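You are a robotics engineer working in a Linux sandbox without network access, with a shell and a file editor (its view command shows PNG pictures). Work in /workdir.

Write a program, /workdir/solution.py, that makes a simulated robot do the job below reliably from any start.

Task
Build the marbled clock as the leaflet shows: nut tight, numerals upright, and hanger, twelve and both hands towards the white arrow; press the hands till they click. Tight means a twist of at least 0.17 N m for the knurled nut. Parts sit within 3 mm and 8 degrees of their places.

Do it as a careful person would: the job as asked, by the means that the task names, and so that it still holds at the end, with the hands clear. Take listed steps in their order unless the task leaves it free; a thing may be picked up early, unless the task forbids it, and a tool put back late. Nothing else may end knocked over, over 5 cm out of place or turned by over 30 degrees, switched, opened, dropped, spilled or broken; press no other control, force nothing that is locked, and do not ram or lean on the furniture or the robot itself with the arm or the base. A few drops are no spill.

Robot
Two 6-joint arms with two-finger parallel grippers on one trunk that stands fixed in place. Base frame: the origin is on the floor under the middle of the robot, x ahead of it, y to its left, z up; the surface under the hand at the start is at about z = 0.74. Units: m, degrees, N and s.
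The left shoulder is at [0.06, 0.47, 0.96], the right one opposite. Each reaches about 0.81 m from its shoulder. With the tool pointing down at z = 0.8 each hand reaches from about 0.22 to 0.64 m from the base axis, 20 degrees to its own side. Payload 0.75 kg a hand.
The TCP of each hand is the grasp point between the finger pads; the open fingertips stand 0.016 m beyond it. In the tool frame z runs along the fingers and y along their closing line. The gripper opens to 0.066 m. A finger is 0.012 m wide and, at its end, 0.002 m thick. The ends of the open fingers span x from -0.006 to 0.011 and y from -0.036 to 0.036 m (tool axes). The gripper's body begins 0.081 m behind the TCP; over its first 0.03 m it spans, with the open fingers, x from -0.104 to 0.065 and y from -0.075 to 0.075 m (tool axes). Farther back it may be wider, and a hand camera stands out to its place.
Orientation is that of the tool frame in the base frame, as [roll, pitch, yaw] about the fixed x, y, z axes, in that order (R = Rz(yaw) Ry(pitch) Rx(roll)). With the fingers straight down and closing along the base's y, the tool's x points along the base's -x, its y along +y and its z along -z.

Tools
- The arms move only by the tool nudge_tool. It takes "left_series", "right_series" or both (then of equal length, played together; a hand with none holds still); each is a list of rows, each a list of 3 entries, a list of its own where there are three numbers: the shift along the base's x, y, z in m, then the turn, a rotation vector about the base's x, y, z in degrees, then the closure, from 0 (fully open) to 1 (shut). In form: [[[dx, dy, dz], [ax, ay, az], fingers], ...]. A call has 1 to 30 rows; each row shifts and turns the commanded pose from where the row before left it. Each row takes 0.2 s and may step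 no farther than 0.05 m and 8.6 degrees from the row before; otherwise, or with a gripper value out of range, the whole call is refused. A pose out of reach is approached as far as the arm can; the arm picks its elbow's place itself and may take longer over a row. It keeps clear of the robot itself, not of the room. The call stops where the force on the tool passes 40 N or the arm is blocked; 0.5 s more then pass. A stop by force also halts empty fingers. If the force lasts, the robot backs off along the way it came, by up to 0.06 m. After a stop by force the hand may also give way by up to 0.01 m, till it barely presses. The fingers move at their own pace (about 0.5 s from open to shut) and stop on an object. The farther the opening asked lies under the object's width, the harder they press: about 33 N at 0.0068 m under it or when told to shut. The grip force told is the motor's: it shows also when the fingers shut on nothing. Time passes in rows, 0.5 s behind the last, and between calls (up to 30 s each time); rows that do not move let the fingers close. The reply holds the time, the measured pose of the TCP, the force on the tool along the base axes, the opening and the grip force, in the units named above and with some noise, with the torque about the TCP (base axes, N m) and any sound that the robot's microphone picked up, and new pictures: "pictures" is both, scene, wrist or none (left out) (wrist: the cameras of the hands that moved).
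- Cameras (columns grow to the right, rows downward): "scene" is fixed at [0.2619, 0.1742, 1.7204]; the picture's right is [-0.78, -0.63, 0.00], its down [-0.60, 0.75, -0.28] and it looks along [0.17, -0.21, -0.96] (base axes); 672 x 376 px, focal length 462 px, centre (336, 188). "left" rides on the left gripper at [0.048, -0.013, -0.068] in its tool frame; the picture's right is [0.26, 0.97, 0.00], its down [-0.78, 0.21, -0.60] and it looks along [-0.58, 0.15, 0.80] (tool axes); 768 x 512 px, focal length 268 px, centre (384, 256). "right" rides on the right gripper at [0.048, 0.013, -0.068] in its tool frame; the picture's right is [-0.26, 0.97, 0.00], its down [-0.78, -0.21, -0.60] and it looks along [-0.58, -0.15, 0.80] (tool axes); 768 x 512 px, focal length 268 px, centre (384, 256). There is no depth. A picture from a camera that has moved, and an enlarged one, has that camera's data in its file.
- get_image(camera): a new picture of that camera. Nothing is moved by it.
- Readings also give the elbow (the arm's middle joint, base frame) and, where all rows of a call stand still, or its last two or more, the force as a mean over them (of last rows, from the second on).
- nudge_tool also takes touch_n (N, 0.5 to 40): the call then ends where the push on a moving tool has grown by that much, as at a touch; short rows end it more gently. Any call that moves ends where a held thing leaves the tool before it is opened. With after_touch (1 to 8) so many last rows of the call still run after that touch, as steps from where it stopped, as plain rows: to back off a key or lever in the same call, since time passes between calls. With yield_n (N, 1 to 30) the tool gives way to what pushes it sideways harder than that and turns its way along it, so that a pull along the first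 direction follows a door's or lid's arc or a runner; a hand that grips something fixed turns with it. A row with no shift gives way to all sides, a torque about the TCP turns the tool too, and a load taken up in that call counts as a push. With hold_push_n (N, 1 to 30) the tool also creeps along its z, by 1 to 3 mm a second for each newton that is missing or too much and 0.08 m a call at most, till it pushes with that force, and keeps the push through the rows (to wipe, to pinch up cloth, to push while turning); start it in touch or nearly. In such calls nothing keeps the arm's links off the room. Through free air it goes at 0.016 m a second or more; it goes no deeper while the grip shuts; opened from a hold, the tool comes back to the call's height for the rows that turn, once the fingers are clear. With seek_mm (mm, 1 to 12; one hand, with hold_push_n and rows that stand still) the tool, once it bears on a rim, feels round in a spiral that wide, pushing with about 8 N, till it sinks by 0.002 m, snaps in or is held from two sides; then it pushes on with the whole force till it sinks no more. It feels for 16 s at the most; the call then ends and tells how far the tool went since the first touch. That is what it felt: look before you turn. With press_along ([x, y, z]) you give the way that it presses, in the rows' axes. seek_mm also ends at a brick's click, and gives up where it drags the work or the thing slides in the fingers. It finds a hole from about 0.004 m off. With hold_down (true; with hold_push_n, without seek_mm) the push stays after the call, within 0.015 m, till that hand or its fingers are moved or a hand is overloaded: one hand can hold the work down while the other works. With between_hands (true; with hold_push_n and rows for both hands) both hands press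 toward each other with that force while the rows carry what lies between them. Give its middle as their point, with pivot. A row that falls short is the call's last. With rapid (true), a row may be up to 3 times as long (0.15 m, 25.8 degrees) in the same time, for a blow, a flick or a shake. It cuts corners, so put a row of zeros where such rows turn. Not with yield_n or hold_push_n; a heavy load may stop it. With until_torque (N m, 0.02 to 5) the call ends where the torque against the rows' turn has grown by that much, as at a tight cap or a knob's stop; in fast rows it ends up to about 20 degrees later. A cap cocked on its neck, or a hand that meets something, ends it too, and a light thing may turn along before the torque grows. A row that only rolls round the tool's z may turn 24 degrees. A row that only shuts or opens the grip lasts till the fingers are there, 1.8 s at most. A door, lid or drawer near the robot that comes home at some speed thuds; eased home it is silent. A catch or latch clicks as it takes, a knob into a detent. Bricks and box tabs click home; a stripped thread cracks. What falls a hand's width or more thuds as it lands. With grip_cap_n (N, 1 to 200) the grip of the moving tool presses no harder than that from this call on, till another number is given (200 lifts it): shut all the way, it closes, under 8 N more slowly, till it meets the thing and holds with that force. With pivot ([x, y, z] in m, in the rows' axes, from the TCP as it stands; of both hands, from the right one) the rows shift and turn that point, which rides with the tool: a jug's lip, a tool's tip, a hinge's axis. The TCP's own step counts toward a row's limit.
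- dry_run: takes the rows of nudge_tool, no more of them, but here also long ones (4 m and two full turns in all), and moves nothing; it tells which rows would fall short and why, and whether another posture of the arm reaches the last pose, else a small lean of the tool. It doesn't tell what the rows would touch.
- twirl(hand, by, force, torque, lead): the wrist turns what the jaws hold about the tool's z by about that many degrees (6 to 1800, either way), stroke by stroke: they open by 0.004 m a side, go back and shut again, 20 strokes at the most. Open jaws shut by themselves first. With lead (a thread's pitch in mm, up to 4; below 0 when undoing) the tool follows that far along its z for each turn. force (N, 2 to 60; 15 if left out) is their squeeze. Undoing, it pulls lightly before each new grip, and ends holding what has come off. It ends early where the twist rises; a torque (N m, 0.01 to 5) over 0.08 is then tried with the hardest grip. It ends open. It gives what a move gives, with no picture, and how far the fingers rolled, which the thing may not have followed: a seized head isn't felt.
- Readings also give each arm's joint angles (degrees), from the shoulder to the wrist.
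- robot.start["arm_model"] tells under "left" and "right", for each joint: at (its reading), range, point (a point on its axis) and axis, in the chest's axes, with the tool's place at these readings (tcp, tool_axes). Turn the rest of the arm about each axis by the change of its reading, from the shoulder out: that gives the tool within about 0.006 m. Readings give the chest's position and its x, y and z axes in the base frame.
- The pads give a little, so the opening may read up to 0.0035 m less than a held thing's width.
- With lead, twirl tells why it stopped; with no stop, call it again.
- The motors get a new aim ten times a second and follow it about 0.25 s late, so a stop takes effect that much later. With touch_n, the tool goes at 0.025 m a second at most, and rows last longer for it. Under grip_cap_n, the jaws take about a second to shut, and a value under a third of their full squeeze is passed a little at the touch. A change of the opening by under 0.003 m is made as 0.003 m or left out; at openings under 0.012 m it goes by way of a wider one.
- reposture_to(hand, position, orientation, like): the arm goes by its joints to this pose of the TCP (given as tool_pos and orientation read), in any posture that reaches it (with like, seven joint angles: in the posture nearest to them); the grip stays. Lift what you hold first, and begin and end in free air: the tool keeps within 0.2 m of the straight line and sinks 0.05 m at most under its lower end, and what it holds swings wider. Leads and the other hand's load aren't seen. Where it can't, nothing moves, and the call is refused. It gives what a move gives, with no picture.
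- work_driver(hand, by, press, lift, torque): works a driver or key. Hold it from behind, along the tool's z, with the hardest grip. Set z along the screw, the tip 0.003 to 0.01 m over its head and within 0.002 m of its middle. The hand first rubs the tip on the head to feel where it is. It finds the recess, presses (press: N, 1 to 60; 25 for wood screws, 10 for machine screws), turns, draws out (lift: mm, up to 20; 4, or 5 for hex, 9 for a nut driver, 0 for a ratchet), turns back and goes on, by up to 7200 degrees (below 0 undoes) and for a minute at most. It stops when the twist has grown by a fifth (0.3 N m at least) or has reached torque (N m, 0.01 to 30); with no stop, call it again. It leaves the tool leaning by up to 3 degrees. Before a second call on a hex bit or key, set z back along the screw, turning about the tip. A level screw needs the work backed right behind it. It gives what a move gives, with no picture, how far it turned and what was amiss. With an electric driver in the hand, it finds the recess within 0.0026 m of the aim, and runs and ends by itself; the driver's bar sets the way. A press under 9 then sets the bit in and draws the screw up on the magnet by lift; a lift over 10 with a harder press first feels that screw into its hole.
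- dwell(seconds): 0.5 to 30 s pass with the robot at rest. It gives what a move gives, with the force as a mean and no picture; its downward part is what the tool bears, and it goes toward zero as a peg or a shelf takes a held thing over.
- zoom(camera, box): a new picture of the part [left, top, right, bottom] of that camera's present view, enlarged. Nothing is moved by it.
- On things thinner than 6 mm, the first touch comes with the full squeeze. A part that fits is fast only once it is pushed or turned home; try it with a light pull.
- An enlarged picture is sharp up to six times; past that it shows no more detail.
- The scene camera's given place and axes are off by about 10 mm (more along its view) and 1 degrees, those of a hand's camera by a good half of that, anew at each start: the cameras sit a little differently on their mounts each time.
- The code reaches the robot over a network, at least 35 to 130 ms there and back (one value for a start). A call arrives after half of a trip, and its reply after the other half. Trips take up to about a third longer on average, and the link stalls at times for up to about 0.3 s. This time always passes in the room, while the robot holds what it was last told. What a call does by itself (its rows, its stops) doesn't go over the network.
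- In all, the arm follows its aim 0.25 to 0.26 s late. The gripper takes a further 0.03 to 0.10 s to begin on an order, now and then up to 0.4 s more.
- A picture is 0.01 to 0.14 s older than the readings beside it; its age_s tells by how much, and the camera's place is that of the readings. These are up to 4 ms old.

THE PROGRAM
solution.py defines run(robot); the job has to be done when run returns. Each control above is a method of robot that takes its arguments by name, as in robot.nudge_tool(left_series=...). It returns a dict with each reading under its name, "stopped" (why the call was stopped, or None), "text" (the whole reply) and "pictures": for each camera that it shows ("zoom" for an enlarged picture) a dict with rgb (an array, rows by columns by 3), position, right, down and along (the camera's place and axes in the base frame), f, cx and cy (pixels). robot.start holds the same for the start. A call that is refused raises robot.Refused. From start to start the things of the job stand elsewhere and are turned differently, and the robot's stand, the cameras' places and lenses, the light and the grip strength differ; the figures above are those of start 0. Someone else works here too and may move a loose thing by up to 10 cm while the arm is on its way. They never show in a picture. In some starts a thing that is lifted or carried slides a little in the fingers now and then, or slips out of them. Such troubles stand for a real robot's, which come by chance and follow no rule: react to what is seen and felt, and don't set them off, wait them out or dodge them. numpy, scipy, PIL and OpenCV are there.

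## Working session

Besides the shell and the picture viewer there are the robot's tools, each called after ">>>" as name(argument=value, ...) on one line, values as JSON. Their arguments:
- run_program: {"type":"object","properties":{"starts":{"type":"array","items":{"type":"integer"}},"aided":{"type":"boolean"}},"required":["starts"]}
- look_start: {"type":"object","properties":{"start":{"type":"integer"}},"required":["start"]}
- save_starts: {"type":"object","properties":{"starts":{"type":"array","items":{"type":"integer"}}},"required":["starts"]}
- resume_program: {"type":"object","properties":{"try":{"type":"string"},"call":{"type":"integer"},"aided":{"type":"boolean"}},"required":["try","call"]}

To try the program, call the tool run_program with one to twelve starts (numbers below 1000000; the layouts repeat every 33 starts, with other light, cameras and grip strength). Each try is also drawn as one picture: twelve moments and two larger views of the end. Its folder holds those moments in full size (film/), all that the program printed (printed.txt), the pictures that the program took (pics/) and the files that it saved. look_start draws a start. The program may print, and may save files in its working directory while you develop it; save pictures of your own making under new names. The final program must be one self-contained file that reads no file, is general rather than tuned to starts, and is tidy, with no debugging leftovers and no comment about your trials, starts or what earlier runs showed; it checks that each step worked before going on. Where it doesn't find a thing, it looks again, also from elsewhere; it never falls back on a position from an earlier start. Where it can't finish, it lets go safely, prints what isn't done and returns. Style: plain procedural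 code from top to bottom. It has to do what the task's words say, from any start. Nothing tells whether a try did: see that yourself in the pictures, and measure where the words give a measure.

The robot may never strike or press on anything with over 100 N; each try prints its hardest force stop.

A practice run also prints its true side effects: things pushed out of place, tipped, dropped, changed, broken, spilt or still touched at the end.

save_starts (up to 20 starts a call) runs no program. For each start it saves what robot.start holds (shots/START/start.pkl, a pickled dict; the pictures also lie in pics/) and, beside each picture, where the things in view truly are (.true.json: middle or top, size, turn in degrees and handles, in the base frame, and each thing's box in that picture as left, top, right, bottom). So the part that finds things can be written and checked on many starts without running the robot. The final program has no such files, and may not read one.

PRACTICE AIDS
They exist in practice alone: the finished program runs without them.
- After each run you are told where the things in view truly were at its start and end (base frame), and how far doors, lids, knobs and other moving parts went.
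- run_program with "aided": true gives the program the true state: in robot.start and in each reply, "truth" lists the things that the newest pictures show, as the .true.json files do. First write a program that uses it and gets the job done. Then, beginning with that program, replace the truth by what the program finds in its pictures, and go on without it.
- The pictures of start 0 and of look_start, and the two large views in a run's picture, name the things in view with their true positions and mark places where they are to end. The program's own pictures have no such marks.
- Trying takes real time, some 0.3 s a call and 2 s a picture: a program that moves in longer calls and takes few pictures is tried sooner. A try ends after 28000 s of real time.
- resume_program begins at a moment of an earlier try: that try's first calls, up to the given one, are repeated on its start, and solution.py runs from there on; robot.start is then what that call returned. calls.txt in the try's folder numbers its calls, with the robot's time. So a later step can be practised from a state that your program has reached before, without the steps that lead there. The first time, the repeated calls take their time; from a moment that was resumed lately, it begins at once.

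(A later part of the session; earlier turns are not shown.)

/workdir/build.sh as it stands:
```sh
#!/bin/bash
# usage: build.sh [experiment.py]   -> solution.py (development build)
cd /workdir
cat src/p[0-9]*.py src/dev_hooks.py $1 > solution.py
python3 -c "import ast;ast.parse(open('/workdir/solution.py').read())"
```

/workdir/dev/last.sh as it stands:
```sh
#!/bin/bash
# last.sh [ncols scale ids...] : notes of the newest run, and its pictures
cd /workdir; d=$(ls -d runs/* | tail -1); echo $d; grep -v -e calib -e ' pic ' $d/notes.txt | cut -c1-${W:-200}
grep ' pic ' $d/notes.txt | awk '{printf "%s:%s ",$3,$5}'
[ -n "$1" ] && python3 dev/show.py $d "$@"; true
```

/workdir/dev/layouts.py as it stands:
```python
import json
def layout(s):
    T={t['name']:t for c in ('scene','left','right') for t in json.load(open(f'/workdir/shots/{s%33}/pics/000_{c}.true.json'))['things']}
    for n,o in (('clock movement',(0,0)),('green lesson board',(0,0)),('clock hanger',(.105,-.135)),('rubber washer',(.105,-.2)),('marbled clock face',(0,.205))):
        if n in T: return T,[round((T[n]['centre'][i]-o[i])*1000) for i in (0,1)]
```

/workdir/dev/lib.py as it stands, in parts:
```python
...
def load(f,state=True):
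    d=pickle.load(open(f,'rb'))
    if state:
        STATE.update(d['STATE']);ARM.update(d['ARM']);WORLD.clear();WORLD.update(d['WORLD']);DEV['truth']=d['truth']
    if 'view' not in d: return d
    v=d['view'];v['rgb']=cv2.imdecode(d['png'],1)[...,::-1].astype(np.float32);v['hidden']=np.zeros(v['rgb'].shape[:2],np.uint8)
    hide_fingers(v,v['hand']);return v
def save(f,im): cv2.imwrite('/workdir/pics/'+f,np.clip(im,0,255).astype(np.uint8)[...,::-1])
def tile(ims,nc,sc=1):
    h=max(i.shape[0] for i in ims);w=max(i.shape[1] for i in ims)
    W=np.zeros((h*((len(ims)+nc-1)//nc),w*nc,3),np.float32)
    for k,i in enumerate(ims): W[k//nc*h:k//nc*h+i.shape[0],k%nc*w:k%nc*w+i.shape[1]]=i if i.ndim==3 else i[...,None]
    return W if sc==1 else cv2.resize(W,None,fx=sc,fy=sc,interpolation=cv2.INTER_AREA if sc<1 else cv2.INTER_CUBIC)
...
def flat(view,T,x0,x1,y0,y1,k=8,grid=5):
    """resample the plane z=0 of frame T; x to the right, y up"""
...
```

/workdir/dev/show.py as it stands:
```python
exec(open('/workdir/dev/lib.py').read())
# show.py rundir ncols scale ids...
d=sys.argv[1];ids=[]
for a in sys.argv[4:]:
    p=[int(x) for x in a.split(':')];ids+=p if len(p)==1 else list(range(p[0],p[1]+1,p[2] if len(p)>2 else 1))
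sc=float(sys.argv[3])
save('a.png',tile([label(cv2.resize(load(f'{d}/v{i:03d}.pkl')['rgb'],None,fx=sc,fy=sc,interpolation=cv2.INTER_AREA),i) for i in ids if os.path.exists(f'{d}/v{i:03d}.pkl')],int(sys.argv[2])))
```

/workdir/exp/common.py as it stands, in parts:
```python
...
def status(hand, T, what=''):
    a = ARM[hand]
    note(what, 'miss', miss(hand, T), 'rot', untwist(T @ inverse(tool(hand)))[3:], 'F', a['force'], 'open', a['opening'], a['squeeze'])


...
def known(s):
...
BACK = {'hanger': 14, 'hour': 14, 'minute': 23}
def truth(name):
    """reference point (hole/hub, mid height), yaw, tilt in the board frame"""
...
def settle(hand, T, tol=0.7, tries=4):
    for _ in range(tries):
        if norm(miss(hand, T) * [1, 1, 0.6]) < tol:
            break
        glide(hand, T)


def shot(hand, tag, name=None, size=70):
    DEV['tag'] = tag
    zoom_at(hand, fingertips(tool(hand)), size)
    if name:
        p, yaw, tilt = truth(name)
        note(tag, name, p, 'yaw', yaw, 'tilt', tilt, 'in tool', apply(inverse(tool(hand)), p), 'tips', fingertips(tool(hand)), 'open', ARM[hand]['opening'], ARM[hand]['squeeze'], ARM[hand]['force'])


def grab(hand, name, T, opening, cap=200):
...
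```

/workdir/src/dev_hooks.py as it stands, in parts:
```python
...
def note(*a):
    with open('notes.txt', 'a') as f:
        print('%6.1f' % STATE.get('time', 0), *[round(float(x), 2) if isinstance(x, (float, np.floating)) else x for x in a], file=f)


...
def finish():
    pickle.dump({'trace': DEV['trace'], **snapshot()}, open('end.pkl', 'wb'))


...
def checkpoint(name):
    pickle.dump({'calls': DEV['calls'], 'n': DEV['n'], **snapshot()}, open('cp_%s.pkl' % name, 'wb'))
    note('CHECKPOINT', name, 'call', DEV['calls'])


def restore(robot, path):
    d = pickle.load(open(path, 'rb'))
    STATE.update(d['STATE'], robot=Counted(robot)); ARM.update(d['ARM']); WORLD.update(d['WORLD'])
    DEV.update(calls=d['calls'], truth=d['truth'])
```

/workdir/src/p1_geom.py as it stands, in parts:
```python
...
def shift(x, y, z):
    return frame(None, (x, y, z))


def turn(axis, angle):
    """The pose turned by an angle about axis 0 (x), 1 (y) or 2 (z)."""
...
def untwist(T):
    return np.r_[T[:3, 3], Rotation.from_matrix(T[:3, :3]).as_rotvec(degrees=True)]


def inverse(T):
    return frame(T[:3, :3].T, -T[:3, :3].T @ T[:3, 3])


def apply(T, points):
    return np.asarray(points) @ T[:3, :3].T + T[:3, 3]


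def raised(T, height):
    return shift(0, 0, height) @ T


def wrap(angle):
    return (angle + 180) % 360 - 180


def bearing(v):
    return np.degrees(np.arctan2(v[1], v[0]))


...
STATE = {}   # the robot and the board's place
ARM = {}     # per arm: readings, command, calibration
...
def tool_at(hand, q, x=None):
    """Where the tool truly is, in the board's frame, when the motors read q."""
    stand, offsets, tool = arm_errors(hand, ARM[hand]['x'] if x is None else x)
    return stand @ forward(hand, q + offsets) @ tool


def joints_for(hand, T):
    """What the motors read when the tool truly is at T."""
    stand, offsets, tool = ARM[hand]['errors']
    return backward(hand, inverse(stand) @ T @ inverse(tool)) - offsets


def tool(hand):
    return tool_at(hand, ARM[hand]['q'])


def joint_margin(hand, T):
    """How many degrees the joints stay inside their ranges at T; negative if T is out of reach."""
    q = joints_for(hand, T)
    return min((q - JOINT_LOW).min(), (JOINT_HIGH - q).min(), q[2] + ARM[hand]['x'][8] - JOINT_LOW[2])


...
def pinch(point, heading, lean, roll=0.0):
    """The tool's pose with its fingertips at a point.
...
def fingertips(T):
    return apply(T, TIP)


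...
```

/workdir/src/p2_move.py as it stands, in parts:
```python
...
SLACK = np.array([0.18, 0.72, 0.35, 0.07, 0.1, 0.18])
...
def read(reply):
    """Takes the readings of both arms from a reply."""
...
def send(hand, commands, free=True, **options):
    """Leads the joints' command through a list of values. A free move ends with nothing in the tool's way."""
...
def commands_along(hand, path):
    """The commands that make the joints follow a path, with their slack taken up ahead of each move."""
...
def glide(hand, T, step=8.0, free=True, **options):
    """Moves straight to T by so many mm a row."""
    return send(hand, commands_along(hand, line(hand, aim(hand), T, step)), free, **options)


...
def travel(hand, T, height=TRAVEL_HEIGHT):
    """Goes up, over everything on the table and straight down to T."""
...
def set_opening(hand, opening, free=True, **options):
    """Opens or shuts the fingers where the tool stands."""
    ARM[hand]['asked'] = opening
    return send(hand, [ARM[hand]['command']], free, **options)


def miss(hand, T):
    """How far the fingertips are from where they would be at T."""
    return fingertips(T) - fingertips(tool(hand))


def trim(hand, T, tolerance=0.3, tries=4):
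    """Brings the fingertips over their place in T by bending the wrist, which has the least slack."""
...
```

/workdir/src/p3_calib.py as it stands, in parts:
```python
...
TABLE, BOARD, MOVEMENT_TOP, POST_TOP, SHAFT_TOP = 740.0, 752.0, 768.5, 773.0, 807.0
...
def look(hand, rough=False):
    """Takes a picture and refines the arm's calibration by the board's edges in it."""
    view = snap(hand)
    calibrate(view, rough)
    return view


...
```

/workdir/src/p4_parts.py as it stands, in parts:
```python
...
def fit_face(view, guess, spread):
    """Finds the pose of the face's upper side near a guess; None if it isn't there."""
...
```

```bash
cd /workdir && W=260 dev/last.sh
```

```text
runs/021_start0
 223.7 fwd 70.33 [ -0.41   0.65 790.37] [-0.13, 0.23, 0.15] [10.6 11.3  1.1] 22.9
 224.5 0 [  1.   1. 792.] 10.0 0 (array([  0.,   0., 778.]), -1.0, 0)
 235.8 fwd 70.75 [ -0.71   0.12 789.95] [0.11, -0.05, 0.11] [ 7.   5.9 -1.3] 24.1
 236.7 1 [  0.   0. 792.] -109.0 0 (array([  0.,   1., 778.]), -2.0, 0)
 247.6 fwd 70.54 [ -0.65  -0.12 790.57] [-0.05, 0.26, 0.08] [13.2 13.  -1.2] 22.3
 248.6 2 [  0.   0. 792.] 136.0 0 (array([  0.,  -1., 778.]), -2.0, 0)
 259.1 fwd 70.54 [ -0.12   2.18 790.94] [0.14, -0.05, 0.11] [ 9.   8.6 -3.1] 23.8
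 260.0 3 [  0.   0. 791.] 17.0 0 (array([  0.,   0., 778.]), -2.0, 0)
 270.8 fwd 70.64 [ -0.86   2.   789.16] [0.21, -0.1, 0.04] [-2.8 -3.3 -4.4] 22.5
 271.8 4 [  0.  -1. 791.] -88.0 0 (array([ -1.,  -1., 778.]), -2.0, 0)
 282.5 fwd 70.45 [ -1.24  -0.09 789.36] [0.09, 0.01, 0.11] [ 7.7  8.4 -0.3] 23.8
 283.5 5 [  1.   1. 791.] 152.0 0 (array([  0.,   0., 778.]), -2.0, 0)
 293.8 fwd 70.74 [ -0.24   1.2  788.76] [-0.04, 0.24, 0.09] [13.5 13.9 -1.8] 23.8
 295.1 6 [  0.   0. 790.] 33.0 0 (array([  0.,  -1., 778.]), -3.0, 0)
 305.6 fwd 70.56 [ -0.82   0.08 789.15] [-0.07, 0.21, 0.12] [13.4 12.8 -0.6] 22.3
 306.5 7 [  0.   0. 790.] -87.0 0 (array([  0.,   0., 778.]), -3.0, 0)
 317.8 fwd 70.77 [ -0.34   1.44 788.03] [-0.09, 0.2, 0.1] [12.8 13.  -2. ] 23.8
 318.8 8 [  0.  -1. 790.] 154.0 0 (array([  0.,  -1., 778.]), -4.0, 0)
 330.4 fwd 70.48 [ -0.41   1.4  788.32] [0.15, 0.06, 0.07] [ 7.8  8.7 -2.2] 23.6
 331.3 9 [  0.   0. 789.] 37.0 0 (array([  0.,   1., 778.]), -4.0, 0)
 340.2 fwd 70.86 [ -0.45   1.41 788.24] [0.19, -0.04, 0.07] [ 1.4  1.  -3.3] 22.5
 341.2 10 [  0.   0. 789.] -86.0 0 (array([  0.,   1., 778.]), -4.0, 0)
 352.2 fwd 70.47 [ -0.38   0.87 788.03] [-0.13, 0.07, 0.13] [13.6 12.3 -1.8] 23.8
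 353.2 11 [  1.   0. 789.] 154.0 0 (array([  0.,   1., 778.]), -4.0, 0)
 364.1 fwd 70.55 [ -0.26   0.81 788.06] [-0.13, 0.04, 0.15] [11.6 11.3 -1.2] 23.7
 365.1 12 [  1.   0. 788.] 35.0 0 (array([  0.,  -1., 778.]), -4.0, 0)
 375.3 fwd 70.46 [ -0.91   0.98 787.05] [-0.08, 0.23, 0.11] [13.8 13.6 -2.5] 22.5
 376.3 13 [  0.   0. 788.] -88.0 0 (array([  0.,  -1., 778.]), -4.0, 0)
 387.0 fwd 70.55 [ -0.09   2.2  786.94] [-0.03, 0.01, 0.17] [10.   9.1 -1.9] 23.8
 387.9 14 [  0.   1. 788.] 153.0 0 (array([  0.,   0., 778.]), -4.0, 0)
 398.6 fwd 70.47 [ -0.38   1.11 785.84] [-0.02, 0.16, 0.1] [10.1  9.9 -0.7] 22.3
 399.4 15 [  1.   1. 787.] 48.0 0 (array([  0.,   0., 778.]), -4.0, 0)
 404.6 CHECKPOINT nut call 229
1:stroke 2:stroke 3:stroke 4:stroke 5:stroke 6:stroke 7:stroke 8:stroke 9:stroke 10:stroke 11:stroke 12:stroke 13:stroke 14:stroke 15:stroke 16:stroke 
```

```bash
cd /workdir && cat > exp/e9.py <<'E'


def run(robot):
    restore(robot, '/workdir/runs/021_start0/cp_nut.pkl')
    h = 'right'
    arm = ARM[h]
    z = 786.0

    def swing(a, b, z0, z1, **o):
        n = int(abs(b - a) / 8) + 1
        path = [joints_for(h, pinch((0, 0, z0 + (z1 - z0) * t), a + (b - a) * t, 0)) for t in np.arange(1, n + 1) / n]
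        return send(h, commands_along(h, path), **o)
    for k in range(6):
        for a in range(190, 70, -15):
            r = swing(a, a - 15, z - 1, z - 1, free=False)
            note('fwd', a - 15, wrap(bearing(tool(h)[:2, 0]) - a + 15), fingertips(tool(h)), r['right_torque'], arm['force'], arm['opening'], arm['squeeze'])
            if r['right_torque'][2] > 0.25:
                shot(h, 'in'); note(truth('nut'), truth('face'), truth('movement'))
            if r['right_torque'][2] > 0.5: break
        set_opening(h, 33, free=False)
        shot(h, 'stroke')
        p, yaw, tilt = truth('nut'); note(k, p, yaw, tilt, truth('face'), truth('movement'))
        if r['right_torque'][2] > 0.5: break
        swing(70, 190, z, z)
        set_opening(h, 0, free=False, grip_cap_n=20)
    glide(h, raised(tool(h), 40))
    checkpoint('tight')
    finish()
E
./build.sh "exp/common.py exp/e9.py"
```

```text
(no output)
```

>>> resume_program(try="021_start0", call=229, aided=true)

```text
start 0: the program ran to its end; ended at 495 s after 76 calls; force stops 0; side effects: none; picture: runs/022_start0/film.png
truly, at the start (base frame, m): clock hanger middle [0.555, -0.185, 0.761], turned -90.0 degrees; rubber washer middle [0.555, -0.25, 0.761], turned 90.0 degrees; marbled clock face middle [0.45, 0.155, 0.786], turned -65.0 degrees; numeral twelve peg middle [0.531, -0.129, 0.76], turned 15.0 degrees; numeral three peg middle [0.606, -0.08, 0.76], turned -137.0 degrees; numeral six peg middle [0.366, -0.193, 0.76], turned 20.0 degrees; numeral nine peg middle [0.356, -0.129, 0.76], turned 64.0 degrees; knurled nut middle [0.454, -0.15, 0.756], turned -58.0 degrees; hour hand middle [0.307, -0.202, 0.756], turned -98.0 degrees; minute hand middle [0.543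, -0.045, 0.757], turned 10.0 degrees; clock movement middle [0.45, -0.05, 0.78], turned -90.0 degrees; green lesson board middle [0.45, -0.05, 0.761], turned -90.0 degrees; thin pin middle [0.336, 0.335, 0.774], turned 90.0 degrees; thick pin middle [0.374, 0.335, 0.774], turned 90.0 degrees; thick pin middle [0.415, 0.336, 0.774], turned 90.0 degrees; folded paint shirt middle [0.43, -0.485, 0.771], turned -89.0 degrees
truly, at the end (base frame, m): marbled clock face middle [0.427, -0.056, 0.778], turned -95.0 degrees; numeral twelve peg middle [0.51, -0.134, 0.76], turned 15.0 degrees; numeral six peg middle [0.345, -0.199, 0.76], turned 20.0 degrees; numeral nine peg middle [0.335, -0.135, 0.76], turned 64.0 degrees; knurled nut middle [0.428, -0.056, 0.786], turned -30.0 degrees; hour hand middle [0.286, -0.208, 0.756], turned -98.0 degrees; minute hand middle [0.522, -0.05, 0.757], turned 11.0 degrees; clock movement middle [0.428, -0.056, 0.78], turned -90.0 degrees; green lesson board middle [0.428, -0.056, 0.761], turned -90.0 degrees; thin pin middle [0.416, 0.375, 0.774], turned 90.0 degrees; thin pin middle [0.455, 0.376, 0.774], turned 90.0 degrees; thick pin middle [0.335, 0.374, 0.774], turned 90.0 degrees; guide peg middle [0.374, 0.375, 0.765], turned 90.0 degrees; thin pin middle [0.336, 0.335, 0.774], turned 90.0 degrees; thick pin middle [0.374, 0.335, 0.774], turned 90.0 degrees; comb bar middle [0.525, 0.63, 0.826], turned -90.0 degrees
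```

```bash
cd /workdir && W=160 dev/last.sh | sed 's/array//g' | head -70
```

```text
runs/022_start0
 405.8 fwd 175 0.45 [  0.11   0.57 785.05] [-0.18, 0.05, 0.15] [14.6 15.5 -2.4] 23.8 19.2
 406.8 fwd 160 0.45 [ -0.21   0.41 785.06] [-0.07, 0.12, 0.11] [15.  14.9 -3. ] 23.8 18.8
 407.8 fwd 145 0.16 [ -0.53   0.47 785.25] [0.08, -0.04, 0.09] [ 7.4  7.8 -3.5] 23.8 19.0
 408.8 fwd 130 0.17 [ -0.6    0.39 784.93] [0.04, 0.05, 0.11] [11.9 13.6 -3.5] 23.8 18.7
 409.8 fwd 115 0.29 [ -0.66   0.54 784.75] [-0.09, 0.07, 0.12] [12.9 13.5 -2.7] 23.8 18.9
 410.7 fwd 100 0.32 [ -0.72   0.72 784.64] [-0.02, 0.18, 0.13] [13.  13.1 -2.3] 23.8 19.6
 411.7 fwd 85 0.25 [ -0.62   0.95 784.84] [-0.03, 0.11, 0.1] [13.5 13.7 -3.1] 23.8 18.5
 412.7 fwd 70 0.56 [ -1.05   0.4  784.86] [-0.03, 0.16, 0.09] [12.4 12.3 -2.6] 23.8 19.1
 413.7 0 [  0.  -1. 787.] -73.0 0 (([ -1.,   0., 778.]), -4.0, 0) (([  0.,  -1., 780.]), 0.0, 0)
 419.8 fwd 175 0.44 [ -0.4   -0.33 785.51] [0.1, -0.1, 0.11] [ 1.5  1.6 -3.5] 23.8 18.4
 420.7 fwd 160 0.44 [ -0.41   0.15 785.39] [0.12, -0.03, 0.14] [ 8.4  9.4 -3. ] 23.8 18.5
 421.7 fwd 145 0.65 [ -0.56   0.11 785.26] [-0.05, -0.06, 0.15] [10.2 11.5 -3.3] 23.8 18.7
 422.7 fwd 130 0.27 [ -0.44   0.33 785.35] [0.15, -0.01, 0.1] [ 7.9  8.8 -3. ] 23.8 18.9
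 423.7 fwd 115 0.39 [ -0.64   0.31 785.36] [-0.07, 0.06, 0.09] [13.6 14.3 -2.4] 23.8 18.5
 424.7 fwd 100 0.32 [ -0.98   0.43 785.24] [-0.09, 0.12, 0.11] [15.7 14.5 -3.2] 23.8 18.8
 425.6 fwd 85 0.34 [ -0.85   0.52 785.14] [-0.07, 0.17, 0.09] [12.8 13.9 -3.2] 23.8 19.0
 426.6 fwd 70 0.66 [ -0.43   0.75 785.05] [-0.1, 0.11, 0.14] [13.3 14.2 -2.7] 23.8 18.9
 427.6 1 [  0.   0. 787.] 169.0 0 (([  0.,   0., 778.]), -6.0, 0) (([  0.,   0., 780.]), -1.0, 0)
 433.7 fwd 175 0.53 [ -0.43   0.25 786.01] [-0.23, 0.22, 0.11] [10.2 11.7 -0.8] 22.5 19.1
 434.6 fwd 160 0.44 [ -0.47   0.6  786.26] [-0.17, 0.16, 0.11] [ 9.4 10.4 -1.3] 22.5 19.4
 435.6 fwd 145 0.75 [ -0.46   0.72 786.45] [-0.3, 0.16, 0.16] [12.1 13.2 -0.2] 22.5 19.1
 436.6 fwd 130 0.46 [ -0.53   1.14 786.24] [0.05, 0.09, 0.14] [ 9.8 11.7 -1.5] 22.5 19.0
 437.6 fwd 115 0.58 [ -0.36   1.33 786.34] [0.01, 0.1, 0.16] [11.2 12.4 -1.1] 22.5 19.0
 438.6 fwd 100 0.71 [ -0.6    1.45 786.33] [0.05, 0.05, 0.23] [ 8.2  8.5 -2.3] 22.5 18.6
 439.6 fwd 85 1.03 [ -0.68   1.35 786.14] [0.11, -0.07, 0.39] [ 8.1  6.9 -3.1] 22.5 18.9
 439.6 (([  0.,   0., 786.]), 65.0, 0) (([  0.,   0., 778.]), -6.0, 0) (([  0.,   0., 780.]), -1.0, 0)
 440.6 fwd 70 0.94 [ -0.58   0.88 786.28] [0.17, -0.01, 0.35] [-1.  -0.9 -3.3] 23.6 22.2
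 440.6 (([  0.,   0., 786.]), 59.0, 0) (([  0.,   0., 778.]), -7.0, 0) (([  0.,   0., 780.]), -1.0, 0)
 441.7 2 [  0.   0. 786.] 59.0 0 (([  0.,   0., 778.]), -6.0, 0) (([  0.,   0., 780.]), -1.0, 0)
 448.6 fwd 175 -0.14 [  2.49  -0.04 785.73] [-0.16, 0.12, 0.08] [14.1 14.5 -3. ] 22.5 17.8
 449.6 fwd 160 0.44 [  2.43  -0.56 785.45] [-0.17, 0.15, 0.4] [13.6 13.  -0.9] 23.4 20.8
 449.6 (([  0.,   0., 786.]), 59.0, 0) (([  0.,   0., 778.]), -7.0, 0) (([  0.,   0., 780.]), -1.0, 0)
 451.2 fwd 145 -0.95 [  8.39  -5.67 785.64] [-0.04, 0.06, 0.03] [12.1  7.8 -3.1] 18.7 17.4
 452.8 REPLY right stopped in row 2 (right hand): the held thing left the tool; the commanded pose is now the measured one ['stopped in row 2 (right hand): the 
 452.8 fwd 130 -1.44 [ 13.34 -10.67 785.67] [0.2, -0.13, -0.03] [ 0.1 -0.9 -0.2] 0.0 23.5
 453.7 fwd 115 -0.44 [ 12.19 -11.39 785.46] [-0.23, -0.1, 0.14] [14.9  8.2  2.7] 0.0 22.7
 454.7 fwd 100 -0.09 [ 11.18 -12.02 785.02] [-0.2, -0.07, 0.18] [13.7  7.4  2.1] 0.0 23.1
 455.7 fwd 85 -0.24 [  9.66 -12.46 784.79] [-0.12, -0.08, 0.19] [13.7  6.7  3.7] 0.0 23.1
 456.7 fwd 70 0.12 [  8.95 -12.55 783.92] [-0.24, 0.04, 0.16] [12.4  5.6  3.8] 0.0 22.8
 457.7 3 [ -1.   1. 787.] 60.0 0 (([ -1.,   1., 778.]), -5.0, 0) (([ -1.,   1., 780.]), 0.0, 0)
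 464.7 fwd 175 0.85 [  4.53  -3.24 786.9 ] [0.12, -0.5, 0.14] [ 9.3  3.9 -2.4] 0.0 14.7
 465.8 fwd 160 0.32 [  4.4   -4.9  787.96] [0.13, -0.39, 0.1] [ 4.1 -1.6 -1.1] 0.0 14.6
 466.8 fwd 145 0.33 [  5.11  -6.72 786.49] [0.01, -0.3, 0.12] [10.   3.2  0. ] 0.0 14.4
 467.8 fwd 130 0.46 [  5.43  -8.09 784.67] [-0.17, -0.05, 0.08] [18.5 12.  -0.9] 0.0 14.3
 468.8 fwd 115 0.31 [  4.73  -9.39 783.96] [-0.21, -0.03, 0.11] [16.9  9.6  1. ] 0.0 14.5
 469.8 fwd 100 0.47 [  3.93  -9.61 783.91] [-0.22, -0.03, 0.17] [15.5  7.8  2.1] 0.0 14.0
 470.7 fwd 85 0.34 [  2.92  -9.44 783.12] [-0.01, -0.13, 0.12] [13.6  6.4 -0.6] 0.0 14.7
 471.7 fwd 70 0.69 [  2.6   -9.63 783.35] [-0.22, -0.09, 0.2] [15.8  8.4  0.7] 0.0 14.4
 472.7 4 [-19.  -5. 787.] 60.0 0 (([-19.,  -4., 778.]), -5.0, 0) (([-19.,  -5., 780.]), 0.0, 0)
 479.6 fwd 175 0.53 [ -1.67  -2.53 783.53] [-0.1, 0.05, 0.09] [16.5 14.2 -2.3] 0.0 0.5
 480.6 fwd 160 0.44 [ -1.06  -4.4  783.22] [-0.02, 0.1, 0.12] [16.2 11.6 -1.3] 0.0 0.0
 481.5 fwd 145 0.74 [ -0.69  -4.8  783.51] [-0.03, -0.2, 0.14] [ 3.5 -0.2 -1. ] 0.0 0.3
 482.5 fwd 130 0.58 [ -0.78  -4.33 783.48] [-0.11, -0.13, 0.12] [13.1  9.7 -0.1] 0.0 0.1
 483.5 fwd 115 0.44 [ -2.55  -2.32 783.39] [-0.15, -0.03, 0.09] [16.1 11.3 -1.1] 0.0 0.1
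 484.6 fwd 100 0.61 [ -3.74  -1.24 783.42] [-0.01, -0.03, 0.11] [10.6  7.   0. ] 0.0 0.0
 485.6 fwd 85 0.67 [ -3.89  -0.33 783.23] [0.04, -0.13, 0.08] [ 9.6  7.3 -1.2] 0.0 0.2
 486.6 fwd 70 0.82 [ -2.39  -1.05 783.06] [-0.01, -0.05, 0.15] [13.3  9.7 -1.1] 0.0 0.1
 487.6 5 [-23.  -5. 787.] 60.0 1 (([-23.,  -5., 779.]), -5.0, 1) (([-23.,  -5., 781.]), 0.0, 1)
 495.0 CHECKPOINT tight call 305
1:stroke 2:stroke 3:in 4:in 5:stroke 6:in 7:stroke 8:stroke 9:stroke 
```

```bash
cd /workdir
cat >> exp/common.py <<'E'


def comfort(hand, T):
    return min(joint_margin(hand, T) * 3, joints_for(hand, T)[2] - 30)


def pair(hand, A, B, z, leans=(30,), heads=np.arange(0, 360, 5.0), x=0):
    """best grasp (in the part's frame) for taking a part from pose A to pose B"""
    G = max((pinch((x, 0, z), a, ln) for a in heads for ln in leans), key=lambda G: min(comfort(hand, A @ G), comfort(hand, B @ G)))
    note('pair', comfort(hand, A @ G), comfort(hand, B @ G), bearing(G[:2, 0]))
    return G


def pose(name):
    p, yaw, tilt = truth(name)
    return shift(*p) @ turn(2, yaw)


def brief(r):
    return [l for l in r['text'].split('\n') if not l.startswith(('time', 'left', 'chest', 'right_j', 'right_e', 'right_wrist', 'right_tool', 'right_ori'))]
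E
cat > exp/e9.py <<'E'


def run(robot):
    restore(robot, '/workdir/runs/021_start0/cp_nut.pkl')
    h = 'right'
    arm = ARM[h]
    set_opening(h, 36, free=False)
    glide(h, raised(tool(h), 30))
    ln, z = 25, 787.0
    hi, lo = 150, 60
    travel(h, pinch((0, 0, z), hi, ln)); settle(h, pinch((0, 0, z), hi, ln))

    def swing(a, b, **o):
        n = int(abs(b - a) / 8) + 1
        return send(h, commands_along(h, [joints_for(h, pinch((0, 0, z), a + (b - a) * t, ln)) for t in np.arange(1, n + 1) / n]), **o)
    tight = False
    for k in range(7):
        set_opening(h, 0, free=False, grip_cap_n=200)
        a, step, log = hi, 15, []
        while a - step >= lo and not tight:
            r = swing(a, a - step, free=False); a -= step
            t = np.dot(r['right_torque'], -arm['read'][:3, 2]) / np.cos(np.radians(ln)); log.append(t)
            step = 5 if t > 0.18 else 15
            tight = t > 0.38
        note(np.array(log), fingertips(tool(h)), arm['opening'], joints_for(h, tool(h))[2])
        set_opening(h, 34, free=False)
        shot(h, 'stroke')
        note(k, truth('nut'), truth('face'), truth('movement'))
        if tight: break
        swing(a, hi)
    glide(h, raised(tool(h), 40)); look(h)
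    checkpoint('tight')
    STATE['robot'].get_image(camera='scene')
    for name, a in (('twelve', 0), ('nine', 90)):
        F = fit_face(look(h), shift(0, 0, 782) @ turn(2, -5), [1, 1, 1, 1, 1, 5]); note('F', untwist(F))
        A = shift(*known(0)[name][0]) @ turn(2, known(0)[name][1]); B = F @ shift(*(62 * turn(2, a)[:3, 0])) @ shift(0, 0, 1)
        G = pair(h, A, B, 3.5, (30, 20, 10))
        grab(h, name, A @ G, 32)
        rel = inverse(tool(h)) @ pose(name)
        T = B @ inverse(rel)
        travel(h, raised(T, 20)); look(h); settle(h, raised(T, 10)); shot(h, 'over', name)
        note('want', B[:3, 3])
        for dz in (5, 0, -4):
            glide(h, raised(T, dz), 2, free=False); status(h, raised(T, dz), dz)
        shot(h, 'down', name)
        set_opening(h, 30, free=False); shot(h, 'released', name)
        glide(h, raised(tool(h), 40))
    checkpoint('pegs')
    finish()
E
./build.sh "exp/common.py exp/e9.py"
```

```text
(no output)
```

>>> resume_program(try="021_start0", call=229, aided=true)

```text
start 0: the program ran to its end; ended at 549 s after 126 calls; force stops 0; side effects: none; picture: runs/023_start0/film.png
truly, at the start (base frame, m): clock hanger middle [0.555, -0.185, 0.761], turned -90.0 degrees; rubber washer middle [0.555, -0.25, 0.761], turned 90.0 degrees; marbled clock face middle [0.45, 0.155, 0.786], turned -65.0 degrees; numeral twelve peg middle [0.531, -0.129, 0.76], turned 15.0 degrees; numeral three peg middle [0.606, -0.08, 0.76], turned -137.0 degrees; numeral six peg middle [0.366, -0.193, 0.76], turned 20.0 degrees; numeral nine peg middle [0.356, -0.129, 0.76], turned 64.0 degrees; knurled nut middle [0.454, -0.15, 0.756], turned -58.0 degrees; hour hand middle [0.307, -0.202, 0.756], turned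 -98.0 degrees; minute hand middle [0.543, -0.045, 0.757], turned 10.0 degrees; clock movement middle [0.45, -0.05, 0.78], turned -90.0 degrees; green lesson board middle [0.45, -0.05, 0.761], turned -90.0 degrees; thin pin middle [0.336, 0.335, 0.774], turned 90.0 degrees; thick pin middle [0.374, 0.335, 0.774], turned 90.0 degrees; thick pin middle [0.415, 0.336, 0.774], turned 90.0 degrees; folded paint shirt middle [0.43, -0.485, 0.771], turned -89.0 degrees
truly, at the end (base frame, m): marbled clock face middle [0.451, -0.049, 0.778], turned -95.0 degrees; numeral twelve peg middle [0.511, -0.054, 0.787], turned -95.0 degrees; numeral three peg middle [0.606, -0.08, 0.76], turned -137.0 degrees; numeral six peg middle [0.366, -0.193, 0.76], turned 20.0 degrees; numeral nine peg middle [0.456, 0.013, 0.783], turned -95.0 degrees; knurled nut middle [0.451, -0.05, 0.786], turned -34.0 degrees; minute hand middle [0.544, -0.045, 0.757], turned 10.0 degrees; green lesson board middle [0.45, -0.05, 0.761], turned -90.0 degrees; thin pin middle [0.416, 0.375, 0.774], turned 90.0 degrees; thin pin middle [0.455, 0.376, 0.774], turned 90.0 degrees; thick pin middle [0.335, 0.374, 0.774], turned 90.0 degrees; guide peg middle [0.374, 0.375, 0.765], turned 90.0 degrees; thin pin middle [0.336, 0.335, 0.774], turned 90.0 degrees; thick pin middle [0.374, 0.335, 0.774], turned 90.0 degrees; comb bar middle [0.525, 0.63, 0.826], turned -90.0 degrees; thick pin middle [0.415, 0.336, 0.774], turned 90.0 degrees
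```

```bash
cd /workdir && W=160 dev/last.sh | sed 's/array//g' | head -70
```

```text
runs/023_start0
 418.9 [0.21 0.15 0.21 0.23 0.24 0.06 0.03 0.03] [  0.29   1.43 786.45] 23.2 84.73
 419.8 0 (([  1.,   1., 787.]), -32.0, 0) (([  1.,   1., 778.]), -4.0, 0) (([  1.,   1., 780.]), 0.0, 0)
 432.4 [0.2  0.21 0.26 0.23 0.25 0.22 0.27 0.07 0.06 0.03] [  0.14   0.73 788.13] 23.8 84.52
 433.4 1 (([  1.,   0., 787.]), -112.0, 0) (([  0.,   0., 778.]), -4.0, 0) (([  1.,   0., 780.]), 0.0, 0)
 446.7 [0.2  0.24 0.22 0.21 0.24 0.22 0.22 0.25 0.07 0.05 0.  ] [  0.92   3.14 787.71] 22.2 85.16
 447.6 2 (([  1.,   1., 787.]), 175.0, 0) (([  1.,   1., 778.]), -5.0, 0) (([  1.,   1., 780.]), 0.0, 0)
 460.3 [0.23 0.23 0.19 0.22 0.27 0.22 0.12 0.09 0.17 0.12] [ -0.06   1.56 787.71] 22.2 86.6
 461.3 3 (([  1.,   1., 786.]), 84.0, 0) (([  1.,   1., 778.]), -5.0, 0) (([  1.,   1., 780.]), 0.0, 0)
 467.8 [0.17 0.46] [ -0.67   1.84 788.62] 22.3 60.48
 468.8 4 (([  1.,   0., 786.]), 55.0, 0) (([  1.,   1., 778.]), -5.0, 0) (([  1.,   0., 780.]), -1.0, 0)
 470.7 CHECKPOINT tight call 294
 470.7 face [-0.06  1.12  0.48  0.36 -0.31 -0.59] 89 123 25
 470.7 F [  0.03   1.12 782.48   0.35  -0.32  -5.59]
 470.7 pair 32.39 35.73 0.0
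 480.9 down miss [-0.66  0.21 -0.64] rot [-0.    0.11 -0.14] F [-12.6  -5.7   2.8] open 31.3 0.0
 480.9 before twelve [ 81. -79. 760.] yaw 105.0 tilt 0 in tool [ 1.93 -1.23 19.96] tips [ 82.34 -79.28 764.21] open 31.3 0.0 [-12.6  -5.7   2.8]
 481.9 shut twelve [ 83. -78. 760.] yaw 104.0 tilt 1 in tool [ 1.99  0.4  20.21] tips [ 82.8  -78.89 764.4 ] open 19.3 32.8 [-6.5 -2.9  2.6]
 483.6 lifted twelve [ 80. -80. 780.] yaw 104.0 tilt 0 in tool [ 1.66 -0.   20.01] tips [ 80.13 -80.39 784.39] open 19.3 32.2 [11.9  5.2 -6.4]
 500.5 over twelve [ 65.  -3. 797.] yaw -20.0 tilt 1 in tool [ 3.5  -0.75 20.59] tips [ 62.61  -3.63 800.94] open 19.5 33.1 [ 4.8  5.3 -1.8]
 500.5 want [ 61.73  -4.92 783.81]
 502.0 5 miss [-0.45 -0.21 -0.31] rot [ 0.1   0.19 -0.08] F [-1.  -2.2  5.5] open 19.5 33.2
 503.2 0 miss [-0.52 -0.07 -5.11] rot [0.28 0.39 0.02] F [-3.4 -4.2  8.9] open 19.5 33.2
 504.2 -4 miss [-1.3  -0.23 -8.49] rot [ 0.22  0.71 -0.04] F [-6.5 -7.7 11.7] open 19.5 33.2
 504.2 down twelve [ 65.  -5. 789.] yaw -20.0 tilt 1 in tool [ 3.39 -0.84 20.46] tips [ 62.74  -5.69 792.88] open 19.5 33.2 [-6.5 -7.7 11.7]
 505.3 released twelve [ 61.  -4. 787.] yaw -5.0 tilt 21 in tool [ 3.17 -1.33 14.72] tips [ 61.83  -5.4  786.06] open 30.6 0.3 [1.7 1.1 6.7]
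 507.2 face [ 0.36  0.62 -0.4  -0.2  -0.05  0.11] 60 68 15
 507.2 F [  0.41   0.59 781.6   -0.2   -0.04  -4.89]
 507.2 pair 41.39 40.29 25.0
 523.9 down miss [1.49 1.6  0.49] rot [ 0.2  -0.36 -0.28] F [-1.1 -2.5  3.2] open 30.4 0.0
 523.9 before nine [-94. -79. 760.] yaw 154.0 tilt 0 in tool [ 0.61  1.51 18.15] tips [-95.42 -80.49 763.32] open 30.4 0.0 [-1.1 -2.5  3.2]
 525.0 shut nine [-94. -80. 760.] yaw 153.0 tilt 0 in tool [ 0.28 -0.14 17.71] tips [-95.9  -79.83 763.11] open 19.3 33.3 [-0.5  0.1  2.7]
 526.9 lifted nine [-92. -78. 784.] yaw 153.0 tilt 0 in tool [ 0.79  0.5  17.62] tips [-93.53 -78.49 786.76] open 19.3 32.8 [-0.1 -0.3 -4.6]
 542.4 over nine [  8.  63. 794.] yaw -4.0 tilt 1 in tool [ 1.66 -0.18 18.75] tips [  8.22  62.94 797.31] open 19.3 33.1 [ 5.2  7.2 -4.8]
 542.4 want [  5.7   62.37 782.38]
 543.9 5 miss [-0.18 -0.9  -2.03] rot [-0.41 -0.09  0.37] F [-5.7 -9.7  4.9] open 19.3 33.2
 545.1 0 miss [-0.65 -1.42 -6.8 ] rot [-0.32  0.17  0.27] F [ -7.8 -12.1  10.6] open 19.3 33.2
 546.3 -4 miss [ -1.11  -1.85 -10.55] rot [-0.4   0.36  0.27] F [-5.7 -7.8 11.9] open 19.3 33.5
 546.3 down nine [  8.  64. 789.] yaw -5.0 tilt 2 in tool [ 2.02  0.36 18.5 ] tips [  7.86  64.35 791.9 ] open 19.3 33.5 [-5.7 -7.8 11.9]
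 547.4 released nine [  6.  63. 783.] yaw -5.0 tilt 0 in tool [ 0.72  1.1  16.88] tips [  7.4   64.74 785.17] open 30.6 1.1 [1.8 4.  6.8]
 549.2 CHECKPOINT pegs call 355
1:stroke 2:stroke 3:stroke 4:stroke 5:stroke 6:stroke 7:stroke 8:stroke 9:before 10:shut 11:lifted 12:lifted 13:over 14:down 15:released 16:released 17:released 18:before 19:shut 20:lifted 21:lifted 22:over 23:down 24:released 
```

```bash
cd /workdir
cat >> src/p2_move.py <<'E'


STIFFNESS = np.array([43, 265, 227, 10.4, 37, 10.4])   # of the joints, in N m a radian


def yield_for(hand, point, force):
    """How far the joints' command must lead them for a point of the tool to push with a force."""
    q = ARM[hand]['q']
    here = apply(tool_at(hand, q), point)
    levers = np.array([apply(tool_at(hand, q + 0.1 * e), point) - here for e in np.eye(6)]) / np.radians(0.1) / 1000
    lead = np.degrees(levers @ force / STIFFNESS)
    return lead + np.clip(3 * lead, -SLACK, SLACK)
E
cat > exp/e10.py <<'E'


def run(robot):
    restore(robot, '/workdir/runs/023_start0/cp_pegs.pkl')
    h = 'right'
    arm = ARM[h]
    for name, half, ztop, leans in (('hour', 4, 808, (10,)), ('minute', 5.5, 808, (30, 20))):
        p, yaw, _ = known(0)[name]
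        A = shift(*(p - BACK[name] * turn(2, yaw)[:3, 0])) @ turn(2, yaw)
        B = shift(0, 0, ztop + half)
        G = pair(h, A, B, 0.5, leans, [a + b for a in (0, 180) for b in range(-45, 46, 5)])
        grab(h, name, A @ G, 28)
        travel(h, raised(B @ G, 10)); look(h); shot(h, 'over', name)
        rel = inverse(tool(h)) @ pose(name)
        T = B @ inverse(rel)
        for k in range(8):
            glide(h, raised(T, 5), 3); glide(h, raised(T, 1.5), 2); trim(h, raised(T, 1.5), 0.4)
            e = miss(h, T)
            glide(h, raised(T, -5), 1, free=False); note(k, 'before', e, 'after', miss(h, T), arm['force'])
            if miss(h, T)[2] > 2: break
        shot(h, 'down', name)
        checkpoint(name + '_on')
        for f in (4, 8, 12, 16, 20, 25, 30):
            r = send(h, [arm['q'] + arm['lag'] + yield_for(h, rel[:3, 3], np.array([0, 0, -f]))], False)
            note(f, (tool(h) @ rel)[:3, 3], arm['force'])
            if r['stopped'] or 'click' in r['text']: break
        shot(h, 'pressed', name)
        send(h, [arm['q'] + arm['lag']], False)
        set_opening(h, 28, free=False); shot(h, 'released', name)
        glide(h, raised(tool(h), 30))
    checkpoint('hands')
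    finish()
E
./build.sh "exp/common.py exp/e10.py"
```

```text
(no output)
```

>>> resume_program(try="023_start0", call=355, aided=true)

```text
start 0: the program ran to its end; ended at 662 s after 92 calls; force stops 0; side effects: none; picture: runs/024_start0/film.png
truly, at the start (base frame, m): clock hanger middle [0.555, -0.185, 0.761], turned -90.0 degrees; rubber washer middle [0.555, -0.25, 0.761], turned 90.0 degrees; marbled clock face middle [0.45, 0.155, 0.786], turned -65.0 degrees; numeral twelve peg middle [0.531, -0.129, 0.76], turned 15.0 degrees; numeral three peg middle [0.606, -0.08, 0.76], turned -137.0 degrees; numeral six peg middle [0.366, -0.193, 0.76], turned 20.0 degrees; numeral nine peg middle [0.356, -0.129, 0.76], turned 64.0 degrees; knurled nut middle [0.454, -0.15, 0.756], turned -58.0 degrees; hour hand middle [0.307, -0.202, 0.756], turned -98.0 degrees; minute hand middle [0.543, -0.045, 0.757], turned 10.0 degrees; clock movement middle [0.45, -0.05, 0.78], turned -90.0 degrees; green lesson board middle [0.45, -0.05, 0.761], turned -90.0 degrees; thin pin middle [0.336, 0.335, 0.774], turned 90.0 degrees; thick pin middle [0.374, 0.335, 0.774], turned 90.0 degrees; thick pin middle [0.415, 0.336, 0.774], turned 90.0 degrees; folded paint shirt middle [0.43, -0.485, 0.771], turned -89.0 degrees
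truly, at the end (base frame, m): marbled clock face middle [0.45, -0.05, 0.778], turned -95.0 degrees; numeral twelve peg middle [0.511, -0.055, 0.783], turned -95.0 degrees; numeral three peg middle [0.606, -0.08, 0.76], turned -137.0 degrees; numeral six peg middle [0.366, -0.193, 0.76], turned 20.0 degrees; numeral nine peg middle [0.455, 0.012, 0.783], turned -95.0 degrees; knurled nut middle [0.45, -0.05, 0.786], turned -34.0 degrees; hour hand middle [0.453, -0.039, 0.799], turned -15.0 degrees; minute hand middle [0.483, -0.075, 0.785], turned 89.0 degrees; clock movement middle [0.45, -0.05, 0.78], turned -90.0 degrees; green lesson board middle [0.45, -0.05, 0.761], turned -90.0 degrees; thin pin middle [0.416, 0.375, 0.774], turned 90.0 degrees; thin pin middle [0.455, 0.376, 0.774], turned 90.0 degrees; thick pin middle [0.335, 0.374, 0.774], turned 90.0 degrees; guide peg middle [0.374, 0.375, 0.765], turned 90.0 degrees; thin pin middle [0.336, 0.335, 0.774], turned 90.0 degrees; thick pin middle [0.374, 0.335, 0.774], turned 90.0 degrees
```

```bash
cd /workdir && W=160 dev/last.sh 4 0.4 4 6 7 9 13 15 16 18 | sed 's/array//g' | head -70
```

```text
runs/024_start0
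 549.2 pair 36.21 36.8 20.0
 562.3 down miss [-0.75 -0.78 -0.65] rot [-0.09  0.    0.21] F [-4.4 -5.5  2.7] open 27.3 0.1
 562.3 before hour [-156.86 -150.05  756.  ] yaw -8.0 tilt 0 in tool [ 2.67 -0.23 17.09] tips [-156.2  -150.14  757.22] open 27.3 0.1 [-4.4 -5.5  2.7]
 563.4 shut hour [-156.86 -149.05  756.  ] yaw -8.0 tilt 1 in tool [ 3.09 -0.34 17.32] tips [-156.62 -149.35  757.37] open 14.9 32.9 [-3.3 -3.   3.1]
 565.1 lifted hour [-156.74 -149.33  783.  ] yaw -11.0 tilt 0 in tool [ 3.   -0.31 17.06] tips [-156.38 -149.57  784.13] open 14.9 32.5 [ 0.3  1.6 -5.9]
 569.8 over hour [  0.01  -3.51 813.  ] yaw -2.0 tilt 2 in tool [ 2.93 -1.39 19.25] tips [  0.52  -4.77 816.31] open 14.9 32.8 [0.  0.8 4. ]
 573.5 0 before [-0.07  0.35  0.8 ] after [-0.85  0.1   0.97] [-3.7 -4.1  6.4]
 580.7 1 before [0.22 0.12 0.86] after [-1.6  -2.66  0.98] [-6.1 -5.3  2.8]
 586.3 2 before [ 0.03  0.01 -2.23] after [ 0.13 -1.14  2.83] [0.4 0.6 2.6]
 586.3 down hour [  0.   0. 809.] yaw 0.0 tilt 2 in tool [ 2.81 -0.98 19.77] tips [  0.43  -0.87 812.83] open 14.9 33.0 [0.4 0.6 2.6]
 586.3 CHECKPOINT hour_on call 388
 587.3 4 [ -3.05  -0.4  806.33] [-4.2 -5.6  2.2]
 588.1 8 [ -3.16  -0.25 806.19] [0.9 2.  9.1]
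 588.8 12 [ -3.06  -0.18 806.05] [ 7.9  7.8 12.2]
 589.6 16 [ -3.44  -0.32 805.78] [ 7.9  8.  14.8]
 590.4 20 [ -3.54  -0.29 805.6 ] [ 8.6  7.4 17.9]
 591.2 25 [ -4.88  -0.37 800.69] [ 4.1  3.2 17.6]
 592.0 30 [ -4.83  -0.39 800.43] [-0.8 -1.9 24.9]
 592.0 pressed hour [ -3.    -1.76 805.  ] yaw -1.0 tilt 10 in tool [ 5.08 -0.1  15.12] tips [ -4.35  -2.34 803.94] open 14.7 32.8 [-0.8 -1.9 24.9]
 594.1 released hour [ -2.99  -0.51 799.  ] yaw -2.0 tilt 0 in tool [ 5.61 -1.64 22.3 ] tips [ -4.96  -3.23 804.97] open 27.8 0.1 [-2.6 -2.3 -2. ]
 596.0 pair 32.39 36.42 -20.0
 620.9 down miss [-4.84  0.82 -3.95] rot [-0.31  0.48  0.54] F [-0.8 -3.4  7.6] open 26.6 0.0
 620.9 before minute [ 98.39 -17.58 757.  ] yaw 101.0 tilt 0 in tool [ 1.52 -4.33 20.37] tips [102.52 -18.86 761.81] open 26.6 0.0 [-0.8 -3.4  7.6]
 622.0 shut minute [100.56 -17.32 758.  ] yaw 104.0 tilt 3 in tool [ 4.38  0.61 17.94] tips [ 99.65 -18.92 759.23] open 15.4 32.7 [-1.8 -4.4  7.6]
 623.7 lifted minute [ 92.56 -20.32 768.  ] yaw 104.0 tilt 2 in tool [ 4.02  1.35 18.56] tips [ 90.99 -21.76 770.01] open 15.4 32.9 [ 9.6  2.5 -6. ]
 638.4 over minute [ -6.94   3.4  821.  ] yaw 4.0 tilt 4 in tool [ 4.93  0.73 18.66] tips [ -9.1    4.98 822.58] open 15.4 33.0 [1.1 0.8 4.4]
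 644.5 0 before [-0.28 -0.08 -2.38] after [-0.2   1.1   1.89] [ -8.1 -11.1   5.5]
 652.2 1 before [-0.2   0.43 -1.43] after [-1.43 -0.79  2.16] [ -8.4 -12.    4.8]
 652.2 down minute [  1.   0. 812.] yaw 0.0 tilt 4 in tool [ 5.03  0.77 18.16] tips [ -0.88   1.69 813.1 ] open 15.4 32.9 [ -8.4 -12.    4.8]
 652.2 CHECKPOINT minute_on call 435
 653.1 4 [  1.54   1.18 811.19] [ 1.2 -0.8  7.9]
 653.9 8 [  1.49   1.02 810.87] [-1.8 -6.7 13.2]
 654.7 12 [  1.73   1.04 811.01] [ 0.8 -6.  18.7]
 655.5 16 [  1.89   1.25 810.51] [ 1.8 -4.4 22.5]
 656.4 20 [  1.87   1.06 809.19] [ 5.  -1.3 23.9]
 657.1 25 [  0.34   1.37 806.41] [ 2.4 -4.1 26.2]
 657.9 30 [  0.07   1.99 804.56] [ 5.1 -1.6 30.5]
 657.9 pressed minute [  0.39   0.87 806.  ] yaw -20.0 tilt 22 in tool [ 5.95  0.13 17.49] tips [ -1.58   2.55 807.24] open 15.1 32.7 [ 5.1 -1.6 30.5]
 660.0 released minute [ 56.  -25.4 785. ] yaw 179.0 tilt 170 in tool [ 62.37 -13.68  46.88] tips [ -1.34   2.15 808.66] open 28.1 0.0 [-7.4 -7.3 -1.3]
 661.9 CHECKPOINT hands call 447
1: 2:before 3:shut 4:lifted 5:lifted 6:over 7:down 8:pressed 9:released 10:released 11:before 12:shut 13:lifted 14:lifted 15:over 16:down 17:pressed 18:released 
```

View /workdir/pics/a.png

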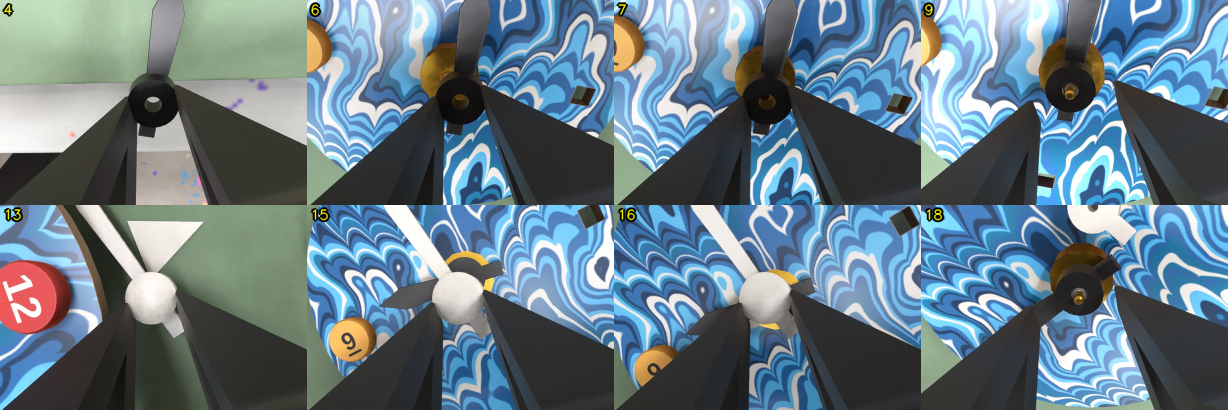

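```bash
cd /workdir
python3 - <<'E'
import json,glob
exec(open('/workdir/dev/layouts.py').read())
import numpy as np
seen={}
for s in range(33):
    T,c=layout(s)
    for cam in ('scene','left','right'):
        for t in json.load(open(f'/workdir/shots/{s}/pics/000_{cam}.true.json'))['things']:
            if 'centre' in t and 'size' in t and not any(k in t['name'] for k in('peg','hand','nut')):
                p=np.array(t['centre'])*1000-[*c,0]
                seen.setdefault(t['name'],set()).add((tuple((np.round(p/4)*4).astype(int).tolist()),tuple(int(x*1000) for x in t['size']),round(t['yaw']/5)*5))
for k,v in seen.items(): print(k,len(v),sorted(v)[:2])
T,c=layout(0)
for n in ('hour hand','minute hand','knurled nut','numeral six peg'): print(n,T[n]['size'])
E
cat > /tmp/t.py <<'E'
exec(open('/workdir/dev/lib.py').read())
v=load('runs/015_start0/v002.pkl');a=flat(v,shift(0,205,782),-50,50,-50,50,4,10)
v=load('runs/013_start0/v022.pkl');b=flat(v,shift(105,-168,760),-50,50,-50,50,4,10)
v=load('runs/023_start0/v017.pkl');c=flat(v,shift(105,-168,760),-50,50,-50,50,4,10)
save('a.png',tile([a,b,c],3))
E
python3 /tmp/t.py
```

```text
clock hanger 1 [((104, -136, 760), (26, 54, 2), -90)]
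rubber washer 1 [((104, -200, 760), (30, 30, 3), 90)]
marbled clock face 1 [((0, 204, 784), (160, 160, 8), -65)]
clock movement 1 [((0, 0, 780), (56, 56, 55), -90)]
green lesson board 1 [((0, 0, 760), (600, 320, 42), -90)]
thin pin 3 [((-112, 384, 776), (12, 12, 61), 90), ((-32, 424, 776), (12, 12, 61), 90)]
thick pin 3 [((-116, 424, 776), (12, 12, 61), 90), ((-76, 384, 776), (12, 12, 61), 90)]
folded paint shirt 2 [((-20, -436, 772), (189, 229, 21), -90), ((-8, -432, 752), (189, 229, 21), -90)]
leaflet 2 [((296, -40, 872), (420, 193, 265), -90), ((316, -32, 872), (420, 193, 265), -90)]
hour hand [0.017, 0.056, 0.008]
minute hand [0.017, 0.074, 0.011]
knurled nut [0.025, 0.025, 0.009]
numeral six peg [0.021, 0.021, 0.016]
```

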